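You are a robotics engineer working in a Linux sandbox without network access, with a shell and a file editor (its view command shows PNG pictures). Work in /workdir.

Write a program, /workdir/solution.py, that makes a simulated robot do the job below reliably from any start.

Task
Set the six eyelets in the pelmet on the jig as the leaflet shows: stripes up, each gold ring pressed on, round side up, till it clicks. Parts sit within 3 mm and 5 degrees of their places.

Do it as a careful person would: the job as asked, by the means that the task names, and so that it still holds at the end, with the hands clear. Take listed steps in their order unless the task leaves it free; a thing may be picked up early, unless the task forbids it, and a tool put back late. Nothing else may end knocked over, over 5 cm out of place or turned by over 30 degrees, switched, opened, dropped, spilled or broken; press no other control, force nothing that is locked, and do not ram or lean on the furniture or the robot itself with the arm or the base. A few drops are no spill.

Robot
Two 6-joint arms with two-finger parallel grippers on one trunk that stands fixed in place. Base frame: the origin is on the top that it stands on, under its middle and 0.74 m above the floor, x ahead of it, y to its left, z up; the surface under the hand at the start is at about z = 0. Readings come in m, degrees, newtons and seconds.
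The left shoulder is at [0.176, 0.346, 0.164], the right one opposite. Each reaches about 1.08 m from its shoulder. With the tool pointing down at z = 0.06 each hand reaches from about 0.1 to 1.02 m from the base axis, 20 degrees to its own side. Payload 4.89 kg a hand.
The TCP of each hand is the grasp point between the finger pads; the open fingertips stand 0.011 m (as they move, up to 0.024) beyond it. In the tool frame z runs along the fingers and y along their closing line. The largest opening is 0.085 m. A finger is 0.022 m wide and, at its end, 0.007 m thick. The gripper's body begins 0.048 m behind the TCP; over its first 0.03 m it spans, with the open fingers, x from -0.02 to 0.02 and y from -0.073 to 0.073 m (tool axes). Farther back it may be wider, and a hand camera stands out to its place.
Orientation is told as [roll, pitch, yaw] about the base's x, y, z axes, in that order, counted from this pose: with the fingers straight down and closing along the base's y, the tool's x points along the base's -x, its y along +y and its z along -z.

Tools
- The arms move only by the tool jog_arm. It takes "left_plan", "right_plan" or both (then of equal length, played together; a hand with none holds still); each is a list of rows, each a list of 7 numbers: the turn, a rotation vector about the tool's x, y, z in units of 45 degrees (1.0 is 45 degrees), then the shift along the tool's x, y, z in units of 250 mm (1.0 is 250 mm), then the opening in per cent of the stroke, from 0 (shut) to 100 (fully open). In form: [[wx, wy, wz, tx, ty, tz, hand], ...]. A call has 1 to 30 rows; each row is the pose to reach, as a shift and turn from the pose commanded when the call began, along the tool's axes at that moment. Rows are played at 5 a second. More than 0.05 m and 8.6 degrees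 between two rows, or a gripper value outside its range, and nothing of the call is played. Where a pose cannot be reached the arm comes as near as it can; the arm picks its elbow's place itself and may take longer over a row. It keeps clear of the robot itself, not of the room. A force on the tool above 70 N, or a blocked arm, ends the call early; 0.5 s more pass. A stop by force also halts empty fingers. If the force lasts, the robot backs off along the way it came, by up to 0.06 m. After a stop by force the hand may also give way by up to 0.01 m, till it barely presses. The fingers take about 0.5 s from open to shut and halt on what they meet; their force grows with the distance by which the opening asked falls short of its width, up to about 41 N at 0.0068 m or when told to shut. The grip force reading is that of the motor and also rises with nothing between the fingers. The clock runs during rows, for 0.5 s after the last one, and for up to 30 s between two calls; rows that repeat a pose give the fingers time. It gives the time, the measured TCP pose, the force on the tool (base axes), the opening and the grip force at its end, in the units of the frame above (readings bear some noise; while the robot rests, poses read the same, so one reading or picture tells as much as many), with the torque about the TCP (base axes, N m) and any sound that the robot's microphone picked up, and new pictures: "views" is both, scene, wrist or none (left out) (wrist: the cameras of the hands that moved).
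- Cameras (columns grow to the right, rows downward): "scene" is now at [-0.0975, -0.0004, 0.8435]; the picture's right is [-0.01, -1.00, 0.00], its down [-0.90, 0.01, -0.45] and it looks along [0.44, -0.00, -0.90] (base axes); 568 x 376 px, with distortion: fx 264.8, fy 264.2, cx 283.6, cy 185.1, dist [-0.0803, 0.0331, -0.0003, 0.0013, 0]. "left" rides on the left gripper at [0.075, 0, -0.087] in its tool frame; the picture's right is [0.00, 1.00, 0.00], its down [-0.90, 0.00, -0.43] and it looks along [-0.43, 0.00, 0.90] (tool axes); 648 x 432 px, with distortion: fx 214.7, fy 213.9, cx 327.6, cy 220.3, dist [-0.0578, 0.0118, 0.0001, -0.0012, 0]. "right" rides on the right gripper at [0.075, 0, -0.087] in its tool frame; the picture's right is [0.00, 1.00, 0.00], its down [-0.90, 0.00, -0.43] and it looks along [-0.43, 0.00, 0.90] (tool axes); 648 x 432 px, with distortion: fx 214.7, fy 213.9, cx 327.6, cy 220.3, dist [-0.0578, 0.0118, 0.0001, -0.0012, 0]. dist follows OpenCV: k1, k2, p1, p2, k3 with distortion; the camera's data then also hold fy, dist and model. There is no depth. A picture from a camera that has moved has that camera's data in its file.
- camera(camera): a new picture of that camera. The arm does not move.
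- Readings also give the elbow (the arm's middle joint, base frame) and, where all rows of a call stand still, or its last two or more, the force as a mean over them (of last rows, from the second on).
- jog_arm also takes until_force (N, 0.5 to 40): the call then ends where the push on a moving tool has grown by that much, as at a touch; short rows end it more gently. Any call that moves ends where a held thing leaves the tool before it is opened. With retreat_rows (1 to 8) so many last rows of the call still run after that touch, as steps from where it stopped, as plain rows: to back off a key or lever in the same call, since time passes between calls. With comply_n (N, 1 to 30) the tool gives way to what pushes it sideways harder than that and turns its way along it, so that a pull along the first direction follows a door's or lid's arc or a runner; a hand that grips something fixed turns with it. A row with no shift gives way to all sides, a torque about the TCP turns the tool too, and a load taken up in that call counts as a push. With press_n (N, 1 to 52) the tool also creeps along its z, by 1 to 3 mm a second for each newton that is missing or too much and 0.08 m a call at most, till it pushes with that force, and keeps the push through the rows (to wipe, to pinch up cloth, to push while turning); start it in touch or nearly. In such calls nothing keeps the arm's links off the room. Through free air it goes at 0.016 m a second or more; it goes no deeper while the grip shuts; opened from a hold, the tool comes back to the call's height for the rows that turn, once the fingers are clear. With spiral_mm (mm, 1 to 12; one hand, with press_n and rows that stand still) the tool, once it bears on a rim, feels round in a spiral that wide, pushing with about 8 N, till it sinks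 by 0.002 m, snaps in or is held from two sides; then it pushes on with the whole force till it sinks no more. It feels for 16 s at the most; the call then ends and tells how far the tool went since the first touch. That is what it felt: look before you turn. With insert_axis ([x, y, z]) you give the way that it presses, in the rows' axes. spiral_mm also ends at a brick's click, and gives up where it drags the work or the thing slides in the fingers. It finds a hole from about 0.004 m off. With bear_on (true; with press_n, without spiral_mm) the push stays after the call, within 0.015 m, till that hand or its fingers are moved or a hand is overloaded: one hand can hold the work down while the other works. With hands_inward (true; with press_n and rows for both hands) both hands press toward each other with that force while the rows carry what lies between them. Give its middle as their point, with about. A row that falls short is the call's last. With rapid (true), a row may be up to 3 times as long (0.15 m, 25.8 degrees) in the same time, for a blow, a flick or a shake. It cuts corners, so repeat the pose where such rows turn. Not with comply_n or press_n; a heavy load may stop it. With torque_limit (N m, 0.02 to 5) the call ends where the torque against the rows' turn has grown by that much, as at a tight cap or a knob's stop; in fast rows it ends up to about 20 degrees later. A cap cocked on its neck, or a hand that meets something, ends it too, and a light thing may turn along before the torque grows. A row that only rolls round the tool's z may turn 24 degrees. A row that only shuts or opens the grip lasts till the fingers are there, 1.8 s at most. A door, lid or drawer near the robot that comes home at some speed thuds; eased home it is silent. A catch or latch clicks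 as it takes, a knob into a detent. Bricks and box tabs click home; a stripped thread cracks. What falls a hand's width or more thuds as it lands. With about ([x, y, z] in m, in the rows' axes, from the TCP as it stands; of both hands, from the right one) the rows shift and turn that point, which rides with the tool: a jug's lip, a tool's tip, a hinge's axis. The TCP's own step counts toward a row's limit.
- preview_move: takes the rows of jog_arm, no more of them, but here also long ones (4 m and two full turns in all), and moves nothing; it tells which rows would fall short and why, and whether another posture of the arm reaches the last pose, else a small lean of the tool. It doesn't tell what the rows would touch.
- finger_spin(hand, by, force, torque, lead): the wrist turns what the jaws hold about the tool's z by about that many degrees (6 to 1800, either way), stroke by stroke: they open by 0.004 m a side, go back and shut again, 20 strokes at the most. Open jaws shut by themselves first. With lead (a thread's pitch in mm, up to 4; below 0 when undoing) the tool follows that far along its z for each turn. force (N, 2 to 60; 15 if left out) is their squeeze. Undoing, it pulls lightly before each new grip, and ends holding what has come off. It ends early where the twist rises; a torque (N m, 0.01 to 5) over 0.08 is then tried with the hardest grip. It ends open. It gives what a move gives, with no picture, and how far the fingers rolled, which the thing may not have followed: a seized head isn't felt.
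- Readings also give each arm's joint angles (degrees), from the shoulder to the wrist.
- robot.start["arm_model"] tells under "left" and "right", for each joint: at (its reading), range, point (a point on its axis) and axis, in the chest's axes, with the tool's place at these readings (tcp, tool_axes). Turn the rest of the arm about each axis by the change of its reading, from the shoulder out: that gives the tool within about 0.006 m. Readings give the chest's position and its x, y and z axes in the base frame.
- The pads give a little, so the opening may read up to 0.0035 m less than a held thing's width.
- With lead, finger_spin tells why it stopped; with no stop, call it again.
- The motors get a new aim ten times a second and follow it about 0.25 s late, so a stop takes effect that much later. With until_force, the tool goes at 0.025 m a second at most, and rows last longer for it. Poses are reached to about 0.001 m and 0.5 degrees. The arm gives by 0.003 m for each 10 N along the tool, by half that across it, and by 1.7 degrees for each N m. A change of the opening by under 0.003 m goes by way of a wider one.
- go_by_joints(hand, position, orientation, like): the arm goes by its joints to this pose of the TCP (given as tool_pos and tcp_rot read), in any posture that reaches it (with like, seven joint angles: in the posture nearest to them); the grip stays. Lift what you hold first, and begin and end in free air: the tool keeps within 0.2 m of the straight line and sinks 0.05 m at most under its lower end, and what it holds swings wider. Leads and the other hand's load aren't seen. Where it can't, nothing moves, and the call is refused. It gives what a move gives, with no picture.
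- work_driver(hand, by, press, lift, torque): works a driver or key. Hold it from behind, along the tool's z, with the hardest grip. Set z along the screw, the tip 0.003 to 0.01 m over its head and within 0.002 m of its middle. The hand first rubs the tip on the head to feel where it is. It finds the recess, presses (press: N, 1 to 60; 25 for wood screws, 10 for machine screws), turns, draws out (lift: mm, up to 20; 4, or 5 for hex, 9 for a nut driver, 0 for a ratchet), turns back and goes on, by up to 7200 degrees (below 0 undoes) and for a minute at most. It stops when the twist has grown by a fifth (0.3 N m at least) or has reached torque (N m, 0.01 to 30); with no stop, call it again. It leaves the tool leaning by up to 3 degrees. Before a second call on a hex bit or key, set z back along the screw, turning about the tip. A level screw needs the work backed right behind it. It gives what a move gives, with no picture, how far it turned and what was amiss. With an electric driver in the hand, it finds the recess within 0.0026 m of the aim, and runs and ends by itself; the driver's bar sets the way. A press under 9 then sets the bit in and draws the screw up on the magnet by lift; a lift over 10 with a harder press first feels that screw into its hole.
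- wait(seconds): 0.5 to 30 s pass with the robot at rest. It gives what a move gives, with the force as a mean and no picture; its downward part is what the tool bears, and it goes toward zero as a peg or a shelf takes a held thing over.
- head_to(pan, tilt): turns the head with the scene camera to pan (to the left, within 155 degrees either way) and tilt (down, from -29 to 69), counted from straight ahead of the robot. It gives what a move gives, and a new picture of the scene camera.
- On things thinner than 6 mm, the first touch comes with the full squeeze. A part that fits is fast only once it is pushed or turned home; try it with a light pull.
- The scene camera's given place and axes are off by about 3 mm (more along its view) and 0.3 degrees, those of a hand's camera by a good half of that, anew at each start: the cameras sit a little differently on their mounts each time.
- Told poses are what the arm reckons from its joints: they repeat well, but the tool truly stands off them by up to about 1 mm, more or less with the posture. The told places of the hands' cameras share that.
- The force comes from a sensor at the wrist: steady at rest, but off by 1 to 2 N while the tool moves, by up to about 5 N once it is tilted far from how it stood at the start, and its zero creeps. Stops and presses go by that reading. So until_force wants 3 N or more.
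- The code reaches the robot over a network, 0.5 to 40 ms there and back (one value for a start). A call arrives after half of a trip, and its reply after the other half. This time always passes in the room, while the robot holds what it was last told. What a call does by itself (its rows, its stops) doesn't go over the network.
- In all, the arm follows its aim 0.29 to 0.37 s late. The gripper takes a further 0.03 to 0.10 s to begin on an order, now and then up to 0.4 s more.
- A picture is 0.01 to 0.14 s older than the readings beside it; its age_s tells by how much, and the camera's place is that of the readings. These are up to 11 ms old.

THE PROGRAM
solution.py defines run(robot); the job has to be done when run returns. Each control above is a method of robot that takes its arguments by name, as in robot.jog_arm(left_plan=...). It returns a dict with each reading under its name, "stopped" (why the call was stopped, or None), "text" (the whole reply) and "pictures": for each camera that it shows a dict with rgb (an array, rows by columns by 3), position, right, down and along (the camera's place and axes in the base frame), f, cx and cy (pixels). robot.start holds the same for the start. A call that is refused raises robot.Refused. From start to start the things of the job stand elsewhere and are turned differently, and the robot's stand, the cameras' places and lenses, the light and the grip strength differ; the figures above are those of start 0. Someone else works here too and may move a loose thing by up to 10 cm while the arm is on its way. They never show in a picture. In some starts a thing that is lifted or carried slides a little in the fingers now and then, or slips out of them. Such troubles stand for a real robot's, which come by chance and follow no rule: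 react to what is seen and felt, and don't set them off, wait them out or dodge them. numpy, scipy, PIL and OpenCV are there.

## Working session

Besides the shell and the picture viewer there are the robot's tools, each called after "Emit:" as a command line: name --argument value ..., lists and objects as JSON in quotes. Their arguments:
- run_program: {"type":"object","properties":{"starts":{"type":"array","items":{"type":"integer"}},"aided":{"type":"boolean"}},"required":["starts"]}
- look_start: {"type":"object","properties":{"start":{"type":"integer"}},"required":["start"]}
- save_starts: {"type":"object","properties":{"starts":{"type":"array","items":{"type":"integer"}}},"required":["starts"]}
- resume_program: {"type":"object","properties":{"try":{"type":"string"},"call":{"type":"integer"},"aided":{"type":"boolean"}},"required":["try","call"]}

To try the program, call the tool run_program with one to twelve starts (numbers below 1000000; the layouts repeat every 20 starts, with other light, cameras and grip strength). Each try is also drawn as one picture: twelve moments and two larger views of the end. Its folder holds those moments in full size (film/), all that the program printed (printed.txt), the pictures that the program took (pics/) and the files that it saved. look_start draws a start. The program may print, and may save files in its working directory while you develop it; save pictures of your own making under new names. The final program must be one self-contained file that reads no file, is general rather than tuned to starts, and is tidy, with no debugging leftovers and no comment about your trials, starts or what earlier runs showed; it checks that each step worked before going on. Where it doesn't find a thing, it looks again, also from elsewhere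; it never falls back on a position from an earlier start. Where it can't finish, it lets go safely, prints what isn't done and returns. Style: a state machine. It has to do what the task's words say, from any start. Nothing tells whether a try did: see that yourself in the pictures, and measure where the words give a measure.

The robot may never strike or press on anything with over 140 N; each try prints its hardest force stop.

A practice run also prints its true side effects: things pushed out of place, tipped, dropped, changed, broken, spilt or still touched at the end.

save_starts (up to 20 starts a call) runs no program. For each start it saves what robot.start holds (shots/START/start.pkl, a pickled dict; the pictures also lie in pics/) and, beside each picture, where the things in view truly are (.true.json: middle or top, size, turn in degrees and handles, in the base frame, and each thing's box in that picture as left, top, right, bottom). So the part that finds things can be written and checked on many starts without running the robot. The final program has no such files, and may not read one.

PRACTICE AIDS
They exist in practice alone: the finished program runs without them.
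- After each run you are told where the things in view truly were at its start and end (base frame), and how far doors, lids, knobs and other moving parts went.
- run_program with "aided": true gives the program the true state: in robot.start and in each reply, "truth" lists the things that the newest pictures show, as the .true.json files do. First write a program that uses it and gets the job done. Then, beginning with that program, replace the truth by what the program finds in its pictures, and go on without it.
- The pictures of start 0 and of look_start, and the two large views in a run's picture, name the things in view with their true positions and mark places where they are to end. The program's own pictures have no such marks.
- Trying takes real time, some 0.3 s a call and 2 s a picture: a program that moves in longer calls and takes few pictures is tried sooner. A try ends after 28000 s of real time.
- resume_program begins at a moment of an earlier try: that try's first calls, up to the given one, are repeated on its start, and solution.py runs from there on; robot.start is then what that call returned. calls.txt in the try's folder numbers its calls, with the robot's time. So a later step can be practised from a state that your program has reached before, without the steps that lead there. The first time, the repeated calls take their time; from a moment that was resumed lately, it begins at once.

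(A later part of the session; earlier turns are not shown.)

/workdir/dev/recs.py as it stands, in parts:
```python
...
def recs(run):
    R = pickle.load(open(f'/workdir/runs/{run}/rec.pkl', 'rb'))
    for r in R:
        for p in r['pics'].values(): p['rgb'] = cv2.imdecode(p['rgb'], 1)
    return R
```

```bash
cd /workdir; ls; ls dev runs v | head -100; cat dev/lib.py; cat dev/e8.py
```

```text
dev
pics
runs
shots
solution.py
start0
v
dev:
e1.py
e2.py
e3.py
e4.py
e5.py
e6.py
e7.py
e8.py
lib.py
mont.py
recs.py
short.py
vis.py

runs:
002_start4
003_start4
004_start4
005_start4
006_start4
007_start4
008_start4
009_start4
010_start4
011_start0
011_start1
011_start2
011_start3
011_start5
011_start7

v:
a.png
b.png
r0.png
scenes0.png
scenes1.png
import math, pickle
import numpy as np
import cv2
from scipy.spatial.transform import Rotation as Rot
np.set_printoptions(suppress=True, precision=4, linewidth=200)

R0 = np.diag([-1.0, 1.0, -1.0])
CAM_P = np.array([0.075, 0, -0.087])
UP = np.array([0, 0, 1.0])

def ori(roll=0, pitch=0, yaw=0):
    return Rot.from_euler('xyz', [roll, pitch, yaw], degrees=True).as_matrix() @ R0

def lean(az, tilt):
    return ori(0, tilt, az)

def tip_len(w):
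    return 0.011 + math.sqrt(0.0575 ** 2 - (0.037 - (0.085 - w) / 2) ** 2) - 0.044

def pct(w): return float(np.clip(w / 0.085 * 100, 0, 100))

class Arm:
    def __init__(s, bot, side):
        s.bot, s.side = bot, side
        s.grip = 100.0
        s.sync()
    def sync(s): s.cp, s.cr = s.pos, s.rot
    @property
    def pos(s): return np.array(s.bot.last[s.side + '_tool_pos'], float)
    @property
    def rot(s): return ori(*s.bot.last[s.side + '_tcp_rot'])
    @property
    def force(s): return np.array(s.bot.last[s.side + '_contact_force'], float)
    @property
    def torque(s): return np.array(s.bot.last[s.side + '_wrist_torque'], float)
    @property
    def width(s): return s.bot.last[s.side + '_grip_width']
    def rows(s, way, step=0.04, turn=8.0):
        p, r, g = s.cp, s.cr, s.grip
        rows = []
        for w in way:
            q = p if w[0] is None else np.array(w[0], float)
            t = r if len(w) < 2 or w[1] is None else w[1]
            g = g if len(w) < 3 or w[2] is None else w[2]
            rv = Rot.from_matrix(r.T @ t).as_rotvec()
            n = max(1, math.ceil(np.linalg.norm(q - p) / step), math.ceil(np.degrees(np.linalg.norm(rv)) / turn))
            for k in range(1, n + 1):
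                pk = p + (q - p) * k / n
                rk = r @ Rot.from_rotvec(rv * k / n).as_matrix()
                rows.append((pk, rk, g))
            p, r = q, t
        return rows
    def plan(s, rows):
        p0, r0 = s.cp, s.cr
        return [[*(Rot.from_matrix(r0.T @ r).as_rotvec() / (math.pi / 4)).tolist(), *(r0.T @ (p - p0) / 0.25).tolist(), float(g)] for p, r, g in rows]
    def go(s, *way, step=0.04, turn=8.0, **kw):
        rows = s.rows(way, step, turn)
        while rows:
            n = 30 if len(rows) <= 30 else 20
            part, rows = rows[:n], rows[n:]
            k = dict(kw)
            if rows: k.pop('views', None)
            r = s.bot.call('jog_arm', **{s.side + '_plan': s.plan(part)}, **k)
            p0 = s.cp
            s.cp, s.cr, s.grip = part[-1]
            if 'measured one' in r['text'] or 'out of reach' in r['text'] or 'press_n' in kw:
                s.sync(); break
            if r['stopped']:
                d = s.cp - p0; n = np.linalg.norm(d)
                s.cp = p0 + d * ((s.pos - p0) @ d) / n ** 2 if 1e-6 < n < 0.06 else s.pos
                break
            if np.linalg.norm(s.cp - p0) > 0.1:
                s.cp = s.cp + 0.7 * (s.pos - s.cp)
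                s.cr = Rot.from_rotvec(0.25 * Rot.from_matrix(s.rot @ s.cr.T).as_rotvec()).as_matrix() @ s.cr
        return r
    def say(s, tag=''):
        L = s.bot.last
        print(tag, 't', L['t'], s.side[0], L[s.side + '_tool_pos'], L[s.side + '_tcp_rot'], 'err', np.round((s.pos - s.cp) * 1000, 1), np.round(Rot.from_matrix(s.rot @ s.cr.T).as_rotvec(degrees=True), 1), 'F', L[s.side + '_contact_force'], 'T', L[s.side + '_wrist_torque'], 'w', L[s.side + '_grip_width'], 'ff', L[s.side + '_finger_force'], *extra(L))

def extra(L):
    keys = ('t:', 'left_', 'right_', 'chest', 'head', 'pictures', 'left joints allow', 'right joints allow')
    return [l for l in L['text'].split('\n') if not l.startswith(keys)]

class Bot:
    def __init__(s, robot):
        s.robot = robot
        s.last = dict(robot.start)
        s.L, s.R = Arm(s, 'left'), Arm(s, 'right')
        for a in (s.L, s.R): a.grip = pct(a.width)
    def call(s, name, **kw):
        r = getattr(s.robot, name)(**kw)
        s.last = {**s.last, **r}
        s.n = getattr(s, 'n', 0) + 1
        s.log(r)
        ex = [e for e in extra(r) if 'as much as was asked' not in e]
        if ex: print('  !! call', s.n, 't', r['t'], ex)
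        return r
    def log(s, r):
        if not hasattr(s, 'rec'): s.rec = []; s.tag = ''
        if r.get('pictures'):
            s.rec.append(dict(tag=s.tag, t=s.last['t'], truth=r.get('truth'), pics={k: dict(v) for k, v in r['pictures'].items()}, read={k: v for k, v in s.last.items() if k.startswith(('left_', 'right_'))}))
    def save(s):
        for r in s.rec:
            for p in r['pics'].values(): p['rgb'] = cv2.imencode('.png', p['rgb'])[1]
        pickle.dump(s.rec, open('rec.pkl', 'wb'))
    def pic(s, cam):
        r = s.robot.camera(camera=cam)
        if 'truth' in r: s.last['truth'] = r['truth']
        return r['pictures'][cam]
    def truth(s, name):
        t = s.last['truth']
        return [x for x in t if x['name'] == name]

def prev(b, a, poses):
    rows = [(np.array(p, float), r, 100) for p, r in poses]
    return b.robot.preview_move(**{a.side + '_plan': a.plan(rows)})['text']

def corner_pose(xy, z, az, tilt, w, back=0.003):
    """TCP such that the pads' lowest corner is at height z, `back` beyond the axis at xy"""
    R = lean(az, tilt)
    u = np.array([math.cos(math.radians(az)), math.sin(math.radians(az)), 0])
    c = np.array([xy[0], xy[1], z]) + back * u
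    return c + 0.011 * R[:, 0] - tip_len(w) * R[:, 2], R

def settle(a, p, R, tol=0.0003, n=4, log=False):
    errs = []
    for k in range(n):
        e = p - a.pos
        er = Rot.from_matrix(R @ a.rot.T).as_rotvec()
        errs.append((np.round(e * 1000, 1).tolist(), np.round(np.degrees(er), 1).tolist()))
        if np.linalg.norm(e[:2]) < tol and abs(e[2]) < 2 * tol and np.degrees(np.linalg.norm(er)) < 0.25: break
        a.go((a.cp + e, Rot.from_rotvec(er).as_matrix() @ a.cr))
    if log: print('  settle', errs)
def show(b, *names):
    for n in names:
        print('   ', n, [t['centre'] + [t['yaw'], t['tilt']] for t in b.truth(n)])

def settle(a, p, R=None, tol=0.0003, n=4, log=False, gain=0.6):
    errs = []
    for k in range(n + 1):
        e = p - a.pos
        errs.append(np.round(e * 1000, 1).tolist())
        if k == n or np.linalg.norm(e[:2]) < tol and abs(e[2]) < 2 * tol: break
        a.go((a.cp + gain * e,))
    if log: print('  settle', errs)
def look(b, A, tag, *way):
    b.tag = tag
    return A.go(*way, (None,), views='wrist')
def near(b, name, xy):
    ts = b.truth(name)
    return min(ts, key=lambda t: np.hypot(t['centre'][0] - xy[0], t['centre'][1] - xy[1])) if ts else None
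def small(b, A, name, sg, k, goal):
    collar = 'collar' in name
    w, zc, back, wopen = (0.028, 0.0098, 0.003, 0.05) if collar else (0.044, 0.0015, 0.002, 0.06)
    half = 0.009 if collar else 0.004
    for attempt in range(3):
        look(b, A, name + ' survey', ([0.36, 0.36 * sg, 0.13], lean(0, 30), pct(wopen)))
        cs = [t for t in b.truth(name) if abs(t['centre'][1] - 0.01) > 0.21 or abs(t['centre'][0] - 0.27) > 0.01]
        if not cs: print('none left'); return
        c = min(cs, key=lambda t: abs(t['centre'][1]) - t['centre'][0] * 3)
        for again in range(3):
            xy = np.array(c['centre'][:2])
            az = float(np.clip(math.degrees(math.atan2(xy[1] - 0.42 * sg, xy[0] - 0.06)), -40, 40))
            z0 = c['centre'][2] - half
            p, Rm = corner_pose(xy, z0 + zc, az, 30, w, back)
            look(b, A, name + ' hover', (p + 0.03 * UP, Rm, pct(wopen)))
            c2 = near(b, name, xy)
            if np.linalg.norm(np.array(c2['centre']) - c['centre']) < 0.002: break
            print('MOVED', c, c2); c = c2
        A.go((A.cp + (p - A.pos),), step=0.01, until_force=5)
        A.go((None, None, 0), (None,))
        if not w - 0.003 < A.width < w + 0.004:
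            A.say('MISSED'); look(b, A, name + ' missed', (None, None, pct(wopen)), (A.cp + 0.05 * UP,)); show(b, name); continue
        off = Rm.T @ (p - A.pos); off[1] = 0
        r = look(b, A, name + ' lifted', (p + 0.04 * UP,))
        t = near(b, name, xy); print(name, k, 'from', c['centre'], 'lifted', t['centre'], t['tilt'], A.width)
        if r['stopped'] or A.width < w - 0.004:
            look(b, A, name + ' lost', (A.cp + 0.03 * UP, None, pct(wopen))); show(b, name); continue
        q, Rq = corner_pose(goal, zc + (0.020 if collar else 0.033), -30 * sg, 30, w, back)
        q = q - Rq @ off
        r = look(b, A, name + ' over', (q + (0.025 if collar else 0.014) * UP, Rq))
        t = near(b, name, goal) if not r['stopped'] else None
        if r['stopped'] or A.width < w - 0.004:
            A.say('LOST'); look(b, A, name + ' lost', (A.cp + 0.03 * UP, None, pct(wopen))); show(b, name); continue
        tc = max(b.truth(name), key=lambda t: t['centre'][2])
        exp = np.array([*goal, 0]) + (A.pos - q) + (0.020 if collar else 0.033) * UP + half * UP
        print('    in hand off', np.round((np.array(tc['centre']) - exp) * 1000, 1), tc['tilt'])
        d = np.array(tc['centre']) - exp; d[2] = 0
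        if np.linalg.norm(d) > 0.0015: q = q - d
        A.go((A.cp + (q + 0.010 * UP - A.pos),))
        settle(A, q + 0.010 * UP, n=2)
        r = A.go((A.cp - 0.016 * UP,), until_force=4 if collar else 8, step=0.003); print('    vs plan', np.round((A.pos - q) * 1000, 1), 'snap' in r['text'])
        look(b, A, name + ' placed', (None, None, pct(wopen)), (None,), (A.cp + 0.035 * UP,))
        t = near(b, name, goal); print('    placed', t['centre'], t['tilt'])
        if np.hypot(*(np.array(t['centre'][:2]) - goal)) < 0.003: return
def sheet(b, A, name, sg):
    for attempt in range(3):
        look(b, A, name + ' survey', ([0.40, 0.25 * sg, 0.15], ori(), pct(0.056)))
        for again in range(3):
            t = b.truth(name)[0]
            yaw = t['yaw'] + 90
            xy = np.array(t['centre'][:2]) + (0.0278 if sg < 0 else 0) * np.array([math.cos(math.radians(yaw)), math.sin(math.radians(yaw))])
            z = t['foot_top_z'][0] - 0.004 + tip_len(0.04)
            look(b, A, name + ' hover', ([*xy, z + 0.035], ori(0, 0, yaw)))
            t2 = b.truth(name)[0]
            if np.linalg.norm(np.array(t2['centre']) - t['centre']) < 0.002: break
            print('MOVED', t, t2)
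        A.go((A.cp + ([*xy, z + 0.012] - A.pos),)); settle(A, np.array([*xy, z + 0.012]), n=2)
        A.go((A.cp - 0.012 * UP,), step=0.004, until_force=5)
        A.go((None, None, pct(0.0355)), (None,))
        r = look(b, A, name + ' lifted', (A.cp + 0.035 * UP,)); show(b, name)
        q = np.array([0.27, 0.01, 0.0385 + tip_len(0.04)])
        if not r['stopped']: r = look(b, A, name + ' over', (q + 0.015 * UP, ori()))
        show(b, name)
        if r['stopped'] or A.width < 0.0365:
            A.say('LOST'); look(b, A, name + ' lost', (A.cp + 0.06 * UP,)); show(b, name); continue
        A.go((A.cp + (q + 0.005 * UP - A.pos),)); settle(A, q + 0.005 * UP, n=2)
        b.tag = name + ' down'
        A.go((A.cp - 0.010 * UP,), step=0.004, until_force=4, views='wrist')
        look(b, A, name + ' placed', (None, None, pct(0.056)), (None,), (A.cp + 0.06 * UP,)); show(b, name)
        return
def calib(b, A, sg):
    for pos, az, tilt in (([0.33, 0.01, 0.12], 0, 30), ([0.30, 0.01 + 0.08 * sg, 0.075], -30 * sg, 30), ([0.30, 0.01 - 0.08 * sg, 0.075], -30 * sg, 30),
                          ([0.27, 0.01, 0.09], 0, 0), ([0.27, 0.01 - 0.05 * sg, 0.09], -90 * sg, 10), ([0.27, 0.01 + 0.05 * sg, 0.09], 90 * sg, 0)):
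        look(b, A, 'calib', (pos, lean(az, tilt), 100))
def run(robot):
    b = Bot(robot); L, R = b.L, b.R
    b.log(robot.start)
    try:
        R.go(([0.42, R.pos[1], R.pos[2]],), ([0.40, -0.38, 0.22],))
        L.go(([0.40, 0.35, 0.22],))
        calib(b, L, 1)
        L.go(([0.40, 0.38, 0.22], ori()))
        calib(b, R, -1)
        R.go(([0.40, -0.38, 0.22], ori()))
        for k in range(6): small(b, L, 'eyelet collar', 1, k, np.array([0.27, -0.165 + 0.07 * k]))
        sheet(b, L, 'buckram strip', 1)
        L.go(([0.40, 0.38, 0.22], ori()))
        sheet(b, R, 'striped pelmet', -1)
        for k in range(6): small(b, R, 'eyelet ring', -1, k, np.array([0.27, 0.185 - 0.07 * k]))
        look(b, R, 'final', ([0.33, 0.01, 0.12], lean(0, 30), 100))
        R.go(([0.40, -0.38, 0.22], ori()))
    finally:
        b.save()
```

```bash
cd /workdir; cat dev/vis.py dev/recs.py dev/mont.py; ls runs/011_start0 | head -30; cat start0/pics/000_left.json; head -c 2500 shots/0/pics/*scene*.true.json
```

```text
import json, numpy as np, cv2
from PIL import Image
def load(path):
    d = json.load(open(path.replace('.png', '.json')))
    d = {k: (np.array(v) if isinstance(v, list) else v) for k, v in d.items()}
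    d['rgb'] = np.array(Image.open(path).convert('RGB'))
    return d
def project(p, X):
    X = np.asarray(X, float) - p['position']
    x, y, z = X @ p['right'], X @ p['down'], X @ p['along']
    z = np.maximum(z, 1e-6)
    x, y = x / z, y / z
    k1, k2, p1, p2, k3 = p['dist']
    r2 = x * x + y * y
    s = 1 + r2 * (k1 + r2 * (k2 + r2 * k3))
    xd = x * s + 2 * p1 * x * y + p2 * (r2 + 2 * x * x)
    yd = y * s + p1 * (r2 + 2 * y * y) + 2 * p2 * x * y
    return np.stack([p['f'] * xd + p['cx'], p['fy'] * yd + p['cy']], -1)
def ray(p, uv):
    K = np.array([[p['f'], 0, p['cx']], [0, p['fy'], p['cy']], [0, 0, 1]])
    n = cv2.undistortPointsIter(np.array(uv, float).reshape(-1, 1, 2), K, np.array(p['dist'], float), None, None, (3, 50, 1e-9)).reshape(-1, 2)
    d = n[:, :1] * p['right'] + n[:, 1:] * p['down'] + p['along']
    return d / np.linalg.norm(d, axis=1, keepdims=True)
def hit(p, uv, z):
    d = ray(p, uv)
    return p['position'] + d * ((z - p['position'][2]) / d[:, 2:3])
def ortho(p, z, x0, x1, y0, y1, res):
    """rows: x from x1 down to x0; cols: y from y1 down to y0"""
    xs = np.arange(x1, x0, -res); ys = np.arange(y1, y0, -res)
    X, Y = np.meshgrid(xs, ys, indexing='ij')
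    uv = project(p, np.stack([X, Y, np.full_like(X, z)], -1)).astype(np.float32)
    return cv2.remap(p['rgb'], uv[..., 0], uv[..., 1], cv2.INTER_CUBIC)
def grid(im, x1, y1, res, step=0.01):
    im = im.copy(); H, W = im.shape[:2]
    for k in range(-200, 200):
        r = int(round((x1 - k * step) / res)); c = int(round((y1 - k * step) / res))
        if 0 <= r < H:
            im[r, ::3] = (0, 255, 255); cv2.putText(im, '%d' % round(k * step * 1000), (2, r - 2), 0, 0.4, (255, 255, 0), 1)
        if 0 <= c < W:
            im[::3, c] = (0, 255, 255); cv2.putText(im, '%d' % round(k * step * 1000), (c + 2, 12), 0, 0.4, (255, 255, 0), 1)
    return im
def tri(obs):
    A = np.zeros((3, 3)); b = np.zeros(3)
    for p, uv in obs:
        d = ray(p, [uv])[0]; M = np.eye(3) - np.outer(d, d); A += M; b += M @ p['position']
    return np.linalg.solve(A, b)
import pickle, cv2, numpy as np
def recs(run):
    R = pickle.load(open(f'/workdir/runs/{run}/rec.pkl', 'rb'))
    for r in R:
        for p in r['pics'].values(): p['rgb'] = cv2.imdecode(p['rgb'], 1)
    return R
import sys
from PIL import Image, ImageDraw
# mont.py out scale cols [crop=l,t,r,b] files...
out, sc, cols = sys.argv[1], float(sys.argv[2]), int(sys.argv[3])
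fs = sys.argv[4:]
crop=None; rot=True
while fs and '=' in fs[0]:
    k,v=fs[0].split('='); fs=fs[1:]
    if k=='crop': crop=tuple(map(int,v.split(',')))
    if k=='rot': rot=int(v)
ims=[]
for f in fs:
    im=Image.open(f).convert('RGB')
    if rot and ('_left' in f or '_right' in f): im=im.rotate(180)
    if crop: im=im.crop(crop)
    im=im.resize((int(im.width*sc),int(im.height*sc)),Image.LANCZOS)
    ImageDraw.Draw(im).text((4,4),'/'.join(f.split('/')[-3:]),fill=(255,255,0))
    ims.append(im)
W=max(i.width for i in ims);H=max(i.height for i in ims)
M=Image.new('RGB',(W*cols,H*((len(ims)+cols-1)//cols)))
for k,i in enumerate(ims): M.paste(i,((k%cols)*W,(k//cols)*H))
M.save(out)
calls.txt
film
film.png
pics
printed.txt
rec.pkl
solution.py
{"position": [0.2404, 0.5705, 0.3996], "right": [0.0004, 1.0, 0.0004], "down": [0.9024, -0.0005, 0.431], "along": [0.431, 0.0002, -0.9024], "f": 214.7, "cx": 327.6, "cy": 220.3, "fy": 213.9, "dist": [-0.0578, 0.0118, 0.0001, -0.0012, 0], "model": "radial", "age_s": 0.047}{"time_s": 0.0, "things": [{"name": "buckram strip", "centre": [0.414, 0.277, 0.025], "size": [0.416, 0.06, 0.002], "yaw": -90.0, "tilt": 0, "foot_top_z": [0.024, 0.026], "box": [201, 153, 263, 168]}, {"name": "striped pelmet", "centre": [0.409, -0.215, 0.026], "size": [0.42, 0.121, 0.003], "yaw": -90.0, "tilt": 0, "foot_top_z": [0.024, 0.027], "box": [283, 146, 399, 176]}, {"name": "eyelet collar", "centre": [0.197, 0.446, 0.014], "size": [0.044, 0.044, 0.018], "yaw": -89.0, "tilt": 0, "foot_top_z": [0.005, 0.024]}, {"name": "eyelet collar", "centre": [0.198, 0.373, 0.014], "size": [0.044, 0.044, 0.018], "yaw": -89.0, "tilt": 0, "foot_top_z": [0.005, 0.024]}, {"name": "eyelet collar", "centre": [0.2, 0.3, 0.014], "size": [0.044, 0.044, 0.018], "yaw": -89.0, "tilt": 0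, "foot_top_z": [0.005, 0.024]}, {"name": "eyelet collar", "centre": [0.269, 0.447, 0.014], "size": [0.044, 0.044, 0.018], "yaw": -89.0, "tilt": 0, "foot_top_z": [0.005, 0.024]}, {"name": "eyelet collar", "centre": [0.27, 0.374, 0.014], "size": [0.044, 0.044, 0.018], "yaw": -89.0, "tilt": 0, "foot_top_z": [0.005, 0.024]}, {"name": "eyelet collar", "centre": [0.272, 0.301, 0.014], "size": [0.044, 0.044, 0.018], "yaw": -89.0, "tilt": 0, "foot_top_z": [0.005, 0.024]}, {"name": "eyelet ring", "centre": [0.204, -0.306, 0.009], "size": [0.044, 0.044, 0.008], "yaw": -91.0, "tilt": 0, "foot_top_z": [0.005, 0.013], "box": [366, 209, 379, 222]}, {"name": "eyelet ring", "centre": [0.203, -0.379, 0.009], "size": [0.044, 0.044, 0.008], "yaw": -91.0, "tilt": 0, "foot_top_z": [0.005, 0.013], "box": [387, 209, 401, 222]}, {"name": "eyelet ring", "centre": [0.276, -0.306, 0.009], "size": [0.044, 0.044, 0.008], "yaw": -91.0, "tilt": 0, "foot_top_z": [0.005, 0.013], "box": [363, 189, 375, 201]}, {"name": "eyelet ring", "centre": [0.275, -0.379, 0.009], "size": [0.044, 0.044, 0.008], "yaw": -91.0, "tilt": 0, "foot_top_z": [0.005, 0.013], "box": [383, 189, 396, 201]}, {"name": "eyelet ring", "centre": [0.275, -0.452, 0.009], "size": [0.044, 0.044, 0.008], "yaw": -91.0, "tilt": 0, "foot_top_z": [0.005, 0.013], "box": [404, 189, 416, 202]}, {"name": "leaflet", "centre": [0.595, 0.045, 0.133], "size": [0.42, 0.193, 0.265], "yaw": -92.0, "tilt": 0, "foot_top_z": [0.0, 0.265], "box": [204, 60, 332, 147]}, {"name": "pelmet rest", "centre": [0.41, -0.215, 0.012], "size": [0.4, 0.1, 0.024], "yaw": -90.0, "tilt": 0, "foot_top_z": [0.0, 0.024], "box": [286, 151, 395, 177]}, {"name": "back ring tray", "centre": [0.234, 0.374
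```

```bash
cd /workdir/dev; cat > t1.py <<'E'
from recs import *
R=recs('011_start0')
for i,r in enumerate(R): print(i,r['tag'],r['t'],list(r['pics']), end=' | ')
ims=[]
for i in (1,2,3,4,5,6):
    p=list(R[i]['pics'].values())[0]; ims.append(p['rgb'][::-1,::-1,::-1])
M=np.vstack([np.hstack(ims[:2]),np.hstack(ims[2:4]),np.hstack(ims[4:])])
cv2.imwrite('../v/a.png',M)
E
python t1.py
```

```text
0  0.0 ['scene', 'right', 'left'] | 1 calib 8.0 ['left'] | 2 calib 9.6 ['left'] | 3 calib 11.2 ['left'] | 4 calib 13.2 ['left'] | 5 calib 16.4 ['left'] | 6 calib 21.8 ['left'] | 7 calib 27.8 ['right'] | 8 calib 29.4 ['right'] | 9 calib 31.0 ['right'] | 10 calib 33.0 ['right'] | 11 calib 36.2 ['right'] | 12 calib 41.6 ['right'] | 13 eyelet collar survey 46.2 ['left'] | 14 eyelet collar hover 47.8 ['left'] | 15 eyelet collar lifted 51.8 ['left'] | 16 eyelet collar over 55.0 ['left'] | 17 eyelet collar placed 60.6 ['left'] | 18 eyelet collar survey 64.2 ['left'] | 19 eyelet collar hover 65.7 ['left'] | 20 eyelet collar lifted 70.2 ['left'] | 21 eyelet collar over 73.4 ['left'] | 22 eyelet collar placed 79.2 ['left'] | 23 eyelet collar survey 82.3 ['left'] | 24 eyelet collar hover 84.0 ['left'] | 25 eyelet collar lifted 88.2 ['left'] | 26 eyelet collar over 91.4 ['left'] | 27 eyelet collar placed 97.0 ['left'] | 28 eyelet collar survey 99.8 ['left'] | 29 eyelet collar hover 101.6 ['left'] | 30 eyelet collar lifted 106.4 ['left'] | 31 eyelet collar over 108.6 ['left'] | 32 eyelet collar placed 114.3 ['left'] | 33 eyelet collar survey 116.9 ['left'] | 34 eyelet collar hover 118.7 ['left'] | 35 eyelet collar lifted 122.6 ['left'] | 36 eyelet collar over 124.8 ['left'] | 37 eyelet collar placed 130.6 ['left'] | 38 eyelet collar survey 132.8 ['left'] | 39 eyelet collar hover 134.6 ['left']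 | 40 eyelet collar lifted 138.6 ['left'] | 41 eyelet collar over 140.8 ['left'] | 42 eyelet collar placed 145.6 ['left'] | 43 buckram strip survey 147.6 ['left'] | 44 buckram strip hover 148.8 ['left'] | 45 buckram strip lifted 154.8 ['left'] | 46 buckram strip over 157.3 ['left'] | 47 buckram strip down 160.9 ['left'] | 48 buckram strip placed 162.7 ['left'] | 49 striped pelmet survey 167.1 ['right'] | 50 striped pelmet hover 168.5 ['right'] | 51 striped pelmet lifted 174.4 ['right'] | 52 striped pelmet over 176.6 ['right'] | 53 striped pelmet down 179.4 ['right'] | 54 striped pelmet placed 181.2 ['right'] | 55 eyelet ring survey 184.0 ['right'] | 56 eyelet ring hover 185.6 ['right'] | 57 eyelet ring lifted 190.4 ['right'] | 58 eyelet ring over 193.8 ['right'] | 59 eyelet ring placed 199.6 ['right'] | 60 eyelet ring survey 203.2 ['right'] | 61 eyelet ring hover 204.7 ['right'] | 62 eyelet ring lifted 209.4 ['right'] | 63 eyelet ring over 212.8 ['right'] | 64 eyelet ring placed 217.1 ['right'] | 65 eyelet ring survey 220.4 ['right'] | 66 eyelet ring hover 222.1 ['right'] | 67 eyelet ring lifted 226.8 ['right'] | 68 eyelet ring over 230.2 ['right'] | 69 eyelet ring placed 234.4 ['right'] | 70 eyelet ring survey 237.4 ['right'] | 71 eyelet ring hover 239.2 ['right'] | 72 eyelet ring lifted 243.8 ['right'] | 73 eyelet ring over 246.2 ['right'] | 74 eyelet ring placed 251.9 ['right'] | 75 eyelet ring survey 254.5 ['right'] | 76 eyelet ring hover 256.3 ['right'] | 77 eyelet ring lifted 261.1 ['right'] | 78 eyelet ring over 263.5 ['right'] | 79 eyelet ring placed 269.2 ['right'] | 80 eyelet ring survey 271.6 ['right'] | 81 eyelet ring hover 273.4 ['right'] | 82 eyelet ring lifted 278.2 ['right'] | 83 eyelet ring over 280.8 ['right'] | 84 eyelet ring placed 285.7 ['right'] | 85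 final 287.5 ['right'] | 
```

View /workdir/v/a.png

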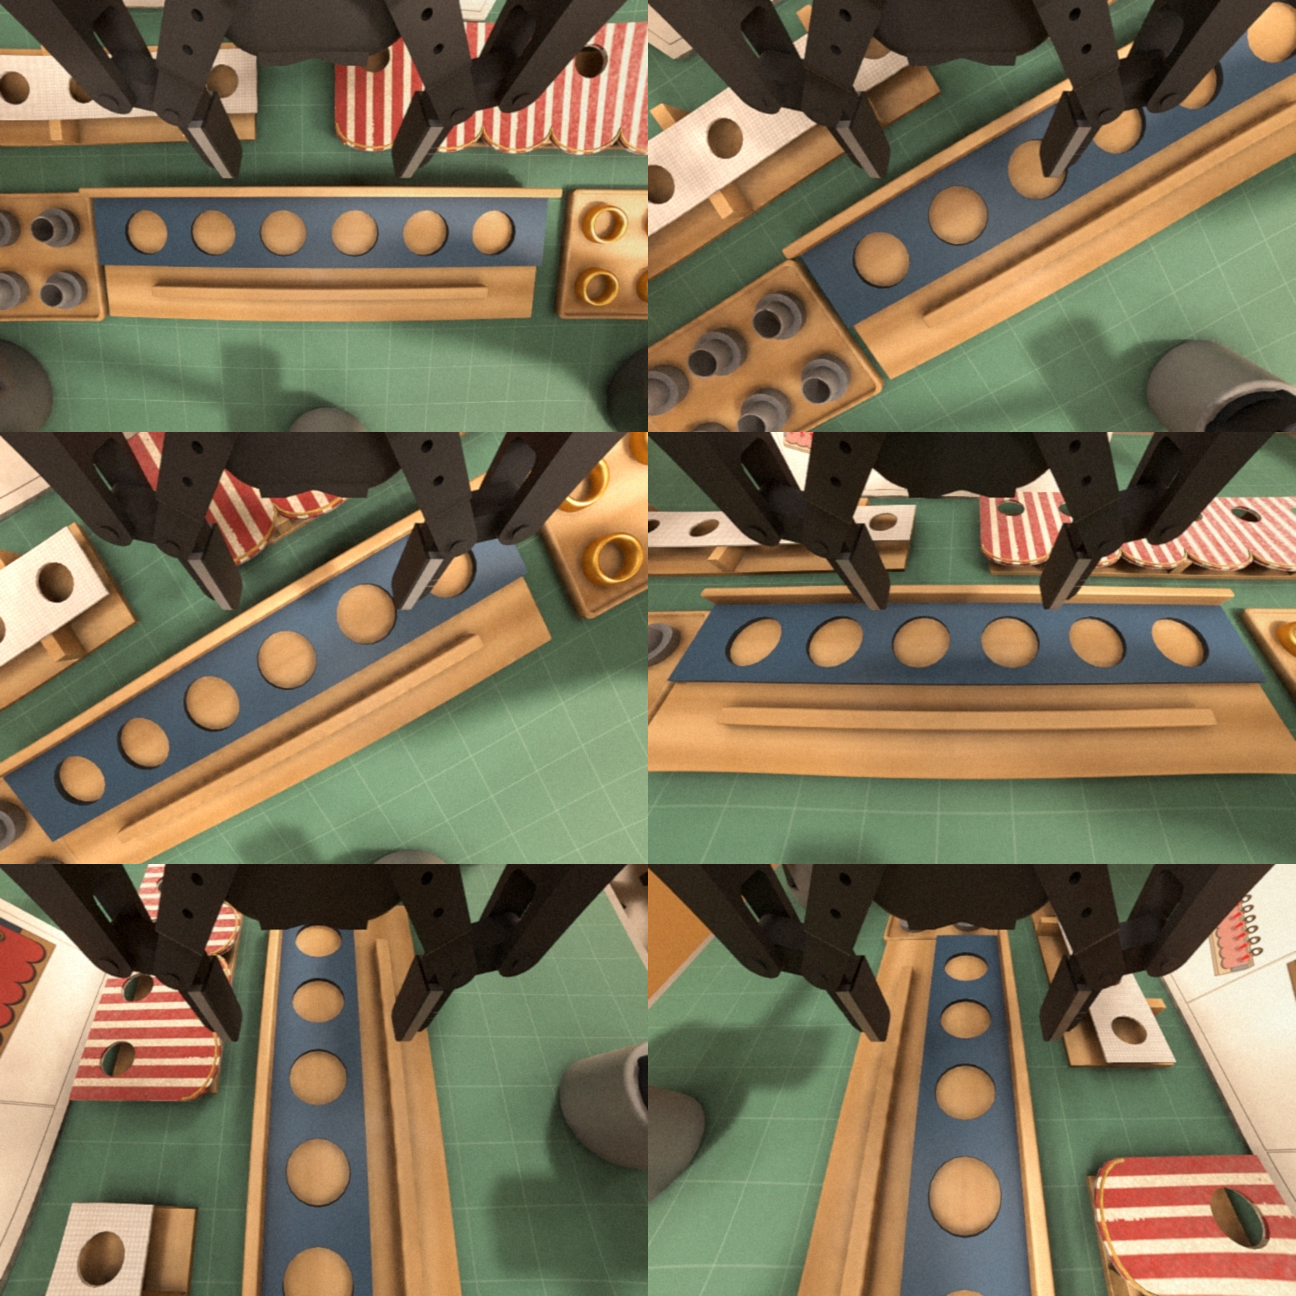

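```bash
cd /workdir/dev; cat > rv.py <<'E'
import sys
from recs import *
# rv.py out cols run:i ...
out,cols=sys.argv[1],int(sys.argv[2]); cache={}
ims=[]
for a in sys.argv[3:]:
    run,i=a.split(':')
    if run not in cache: cache[run]=recs(run)
    r=cache[run][int(i)]
    p=list(r['pics'].values())[-1]; im=np.ascontiguousarray(p['rgb'][::-1,::-1,::-1]); cv2.putText(im,a+' '+r['tag'],(4,425),0,0.5,(0,255,255),1); ims.append(im)
while len(ims)%cols: ims.append(ims[0]*0)
cv2.imwrite(out,np.vstack([np.hstack(ims[k:k+cols]) for k in range(0,len(ims),cols)]))
E
python rv.py ../v/a.png 2 011_start0:{13,14,15,21,22,42}; python rv.py ../v/b.png 2 011_start0:{43,44,46,48,50,52};  python rv.py ../v/c.png 2 011_start0:{54,55,56,63,64,85}
```

```text
(no output)
```

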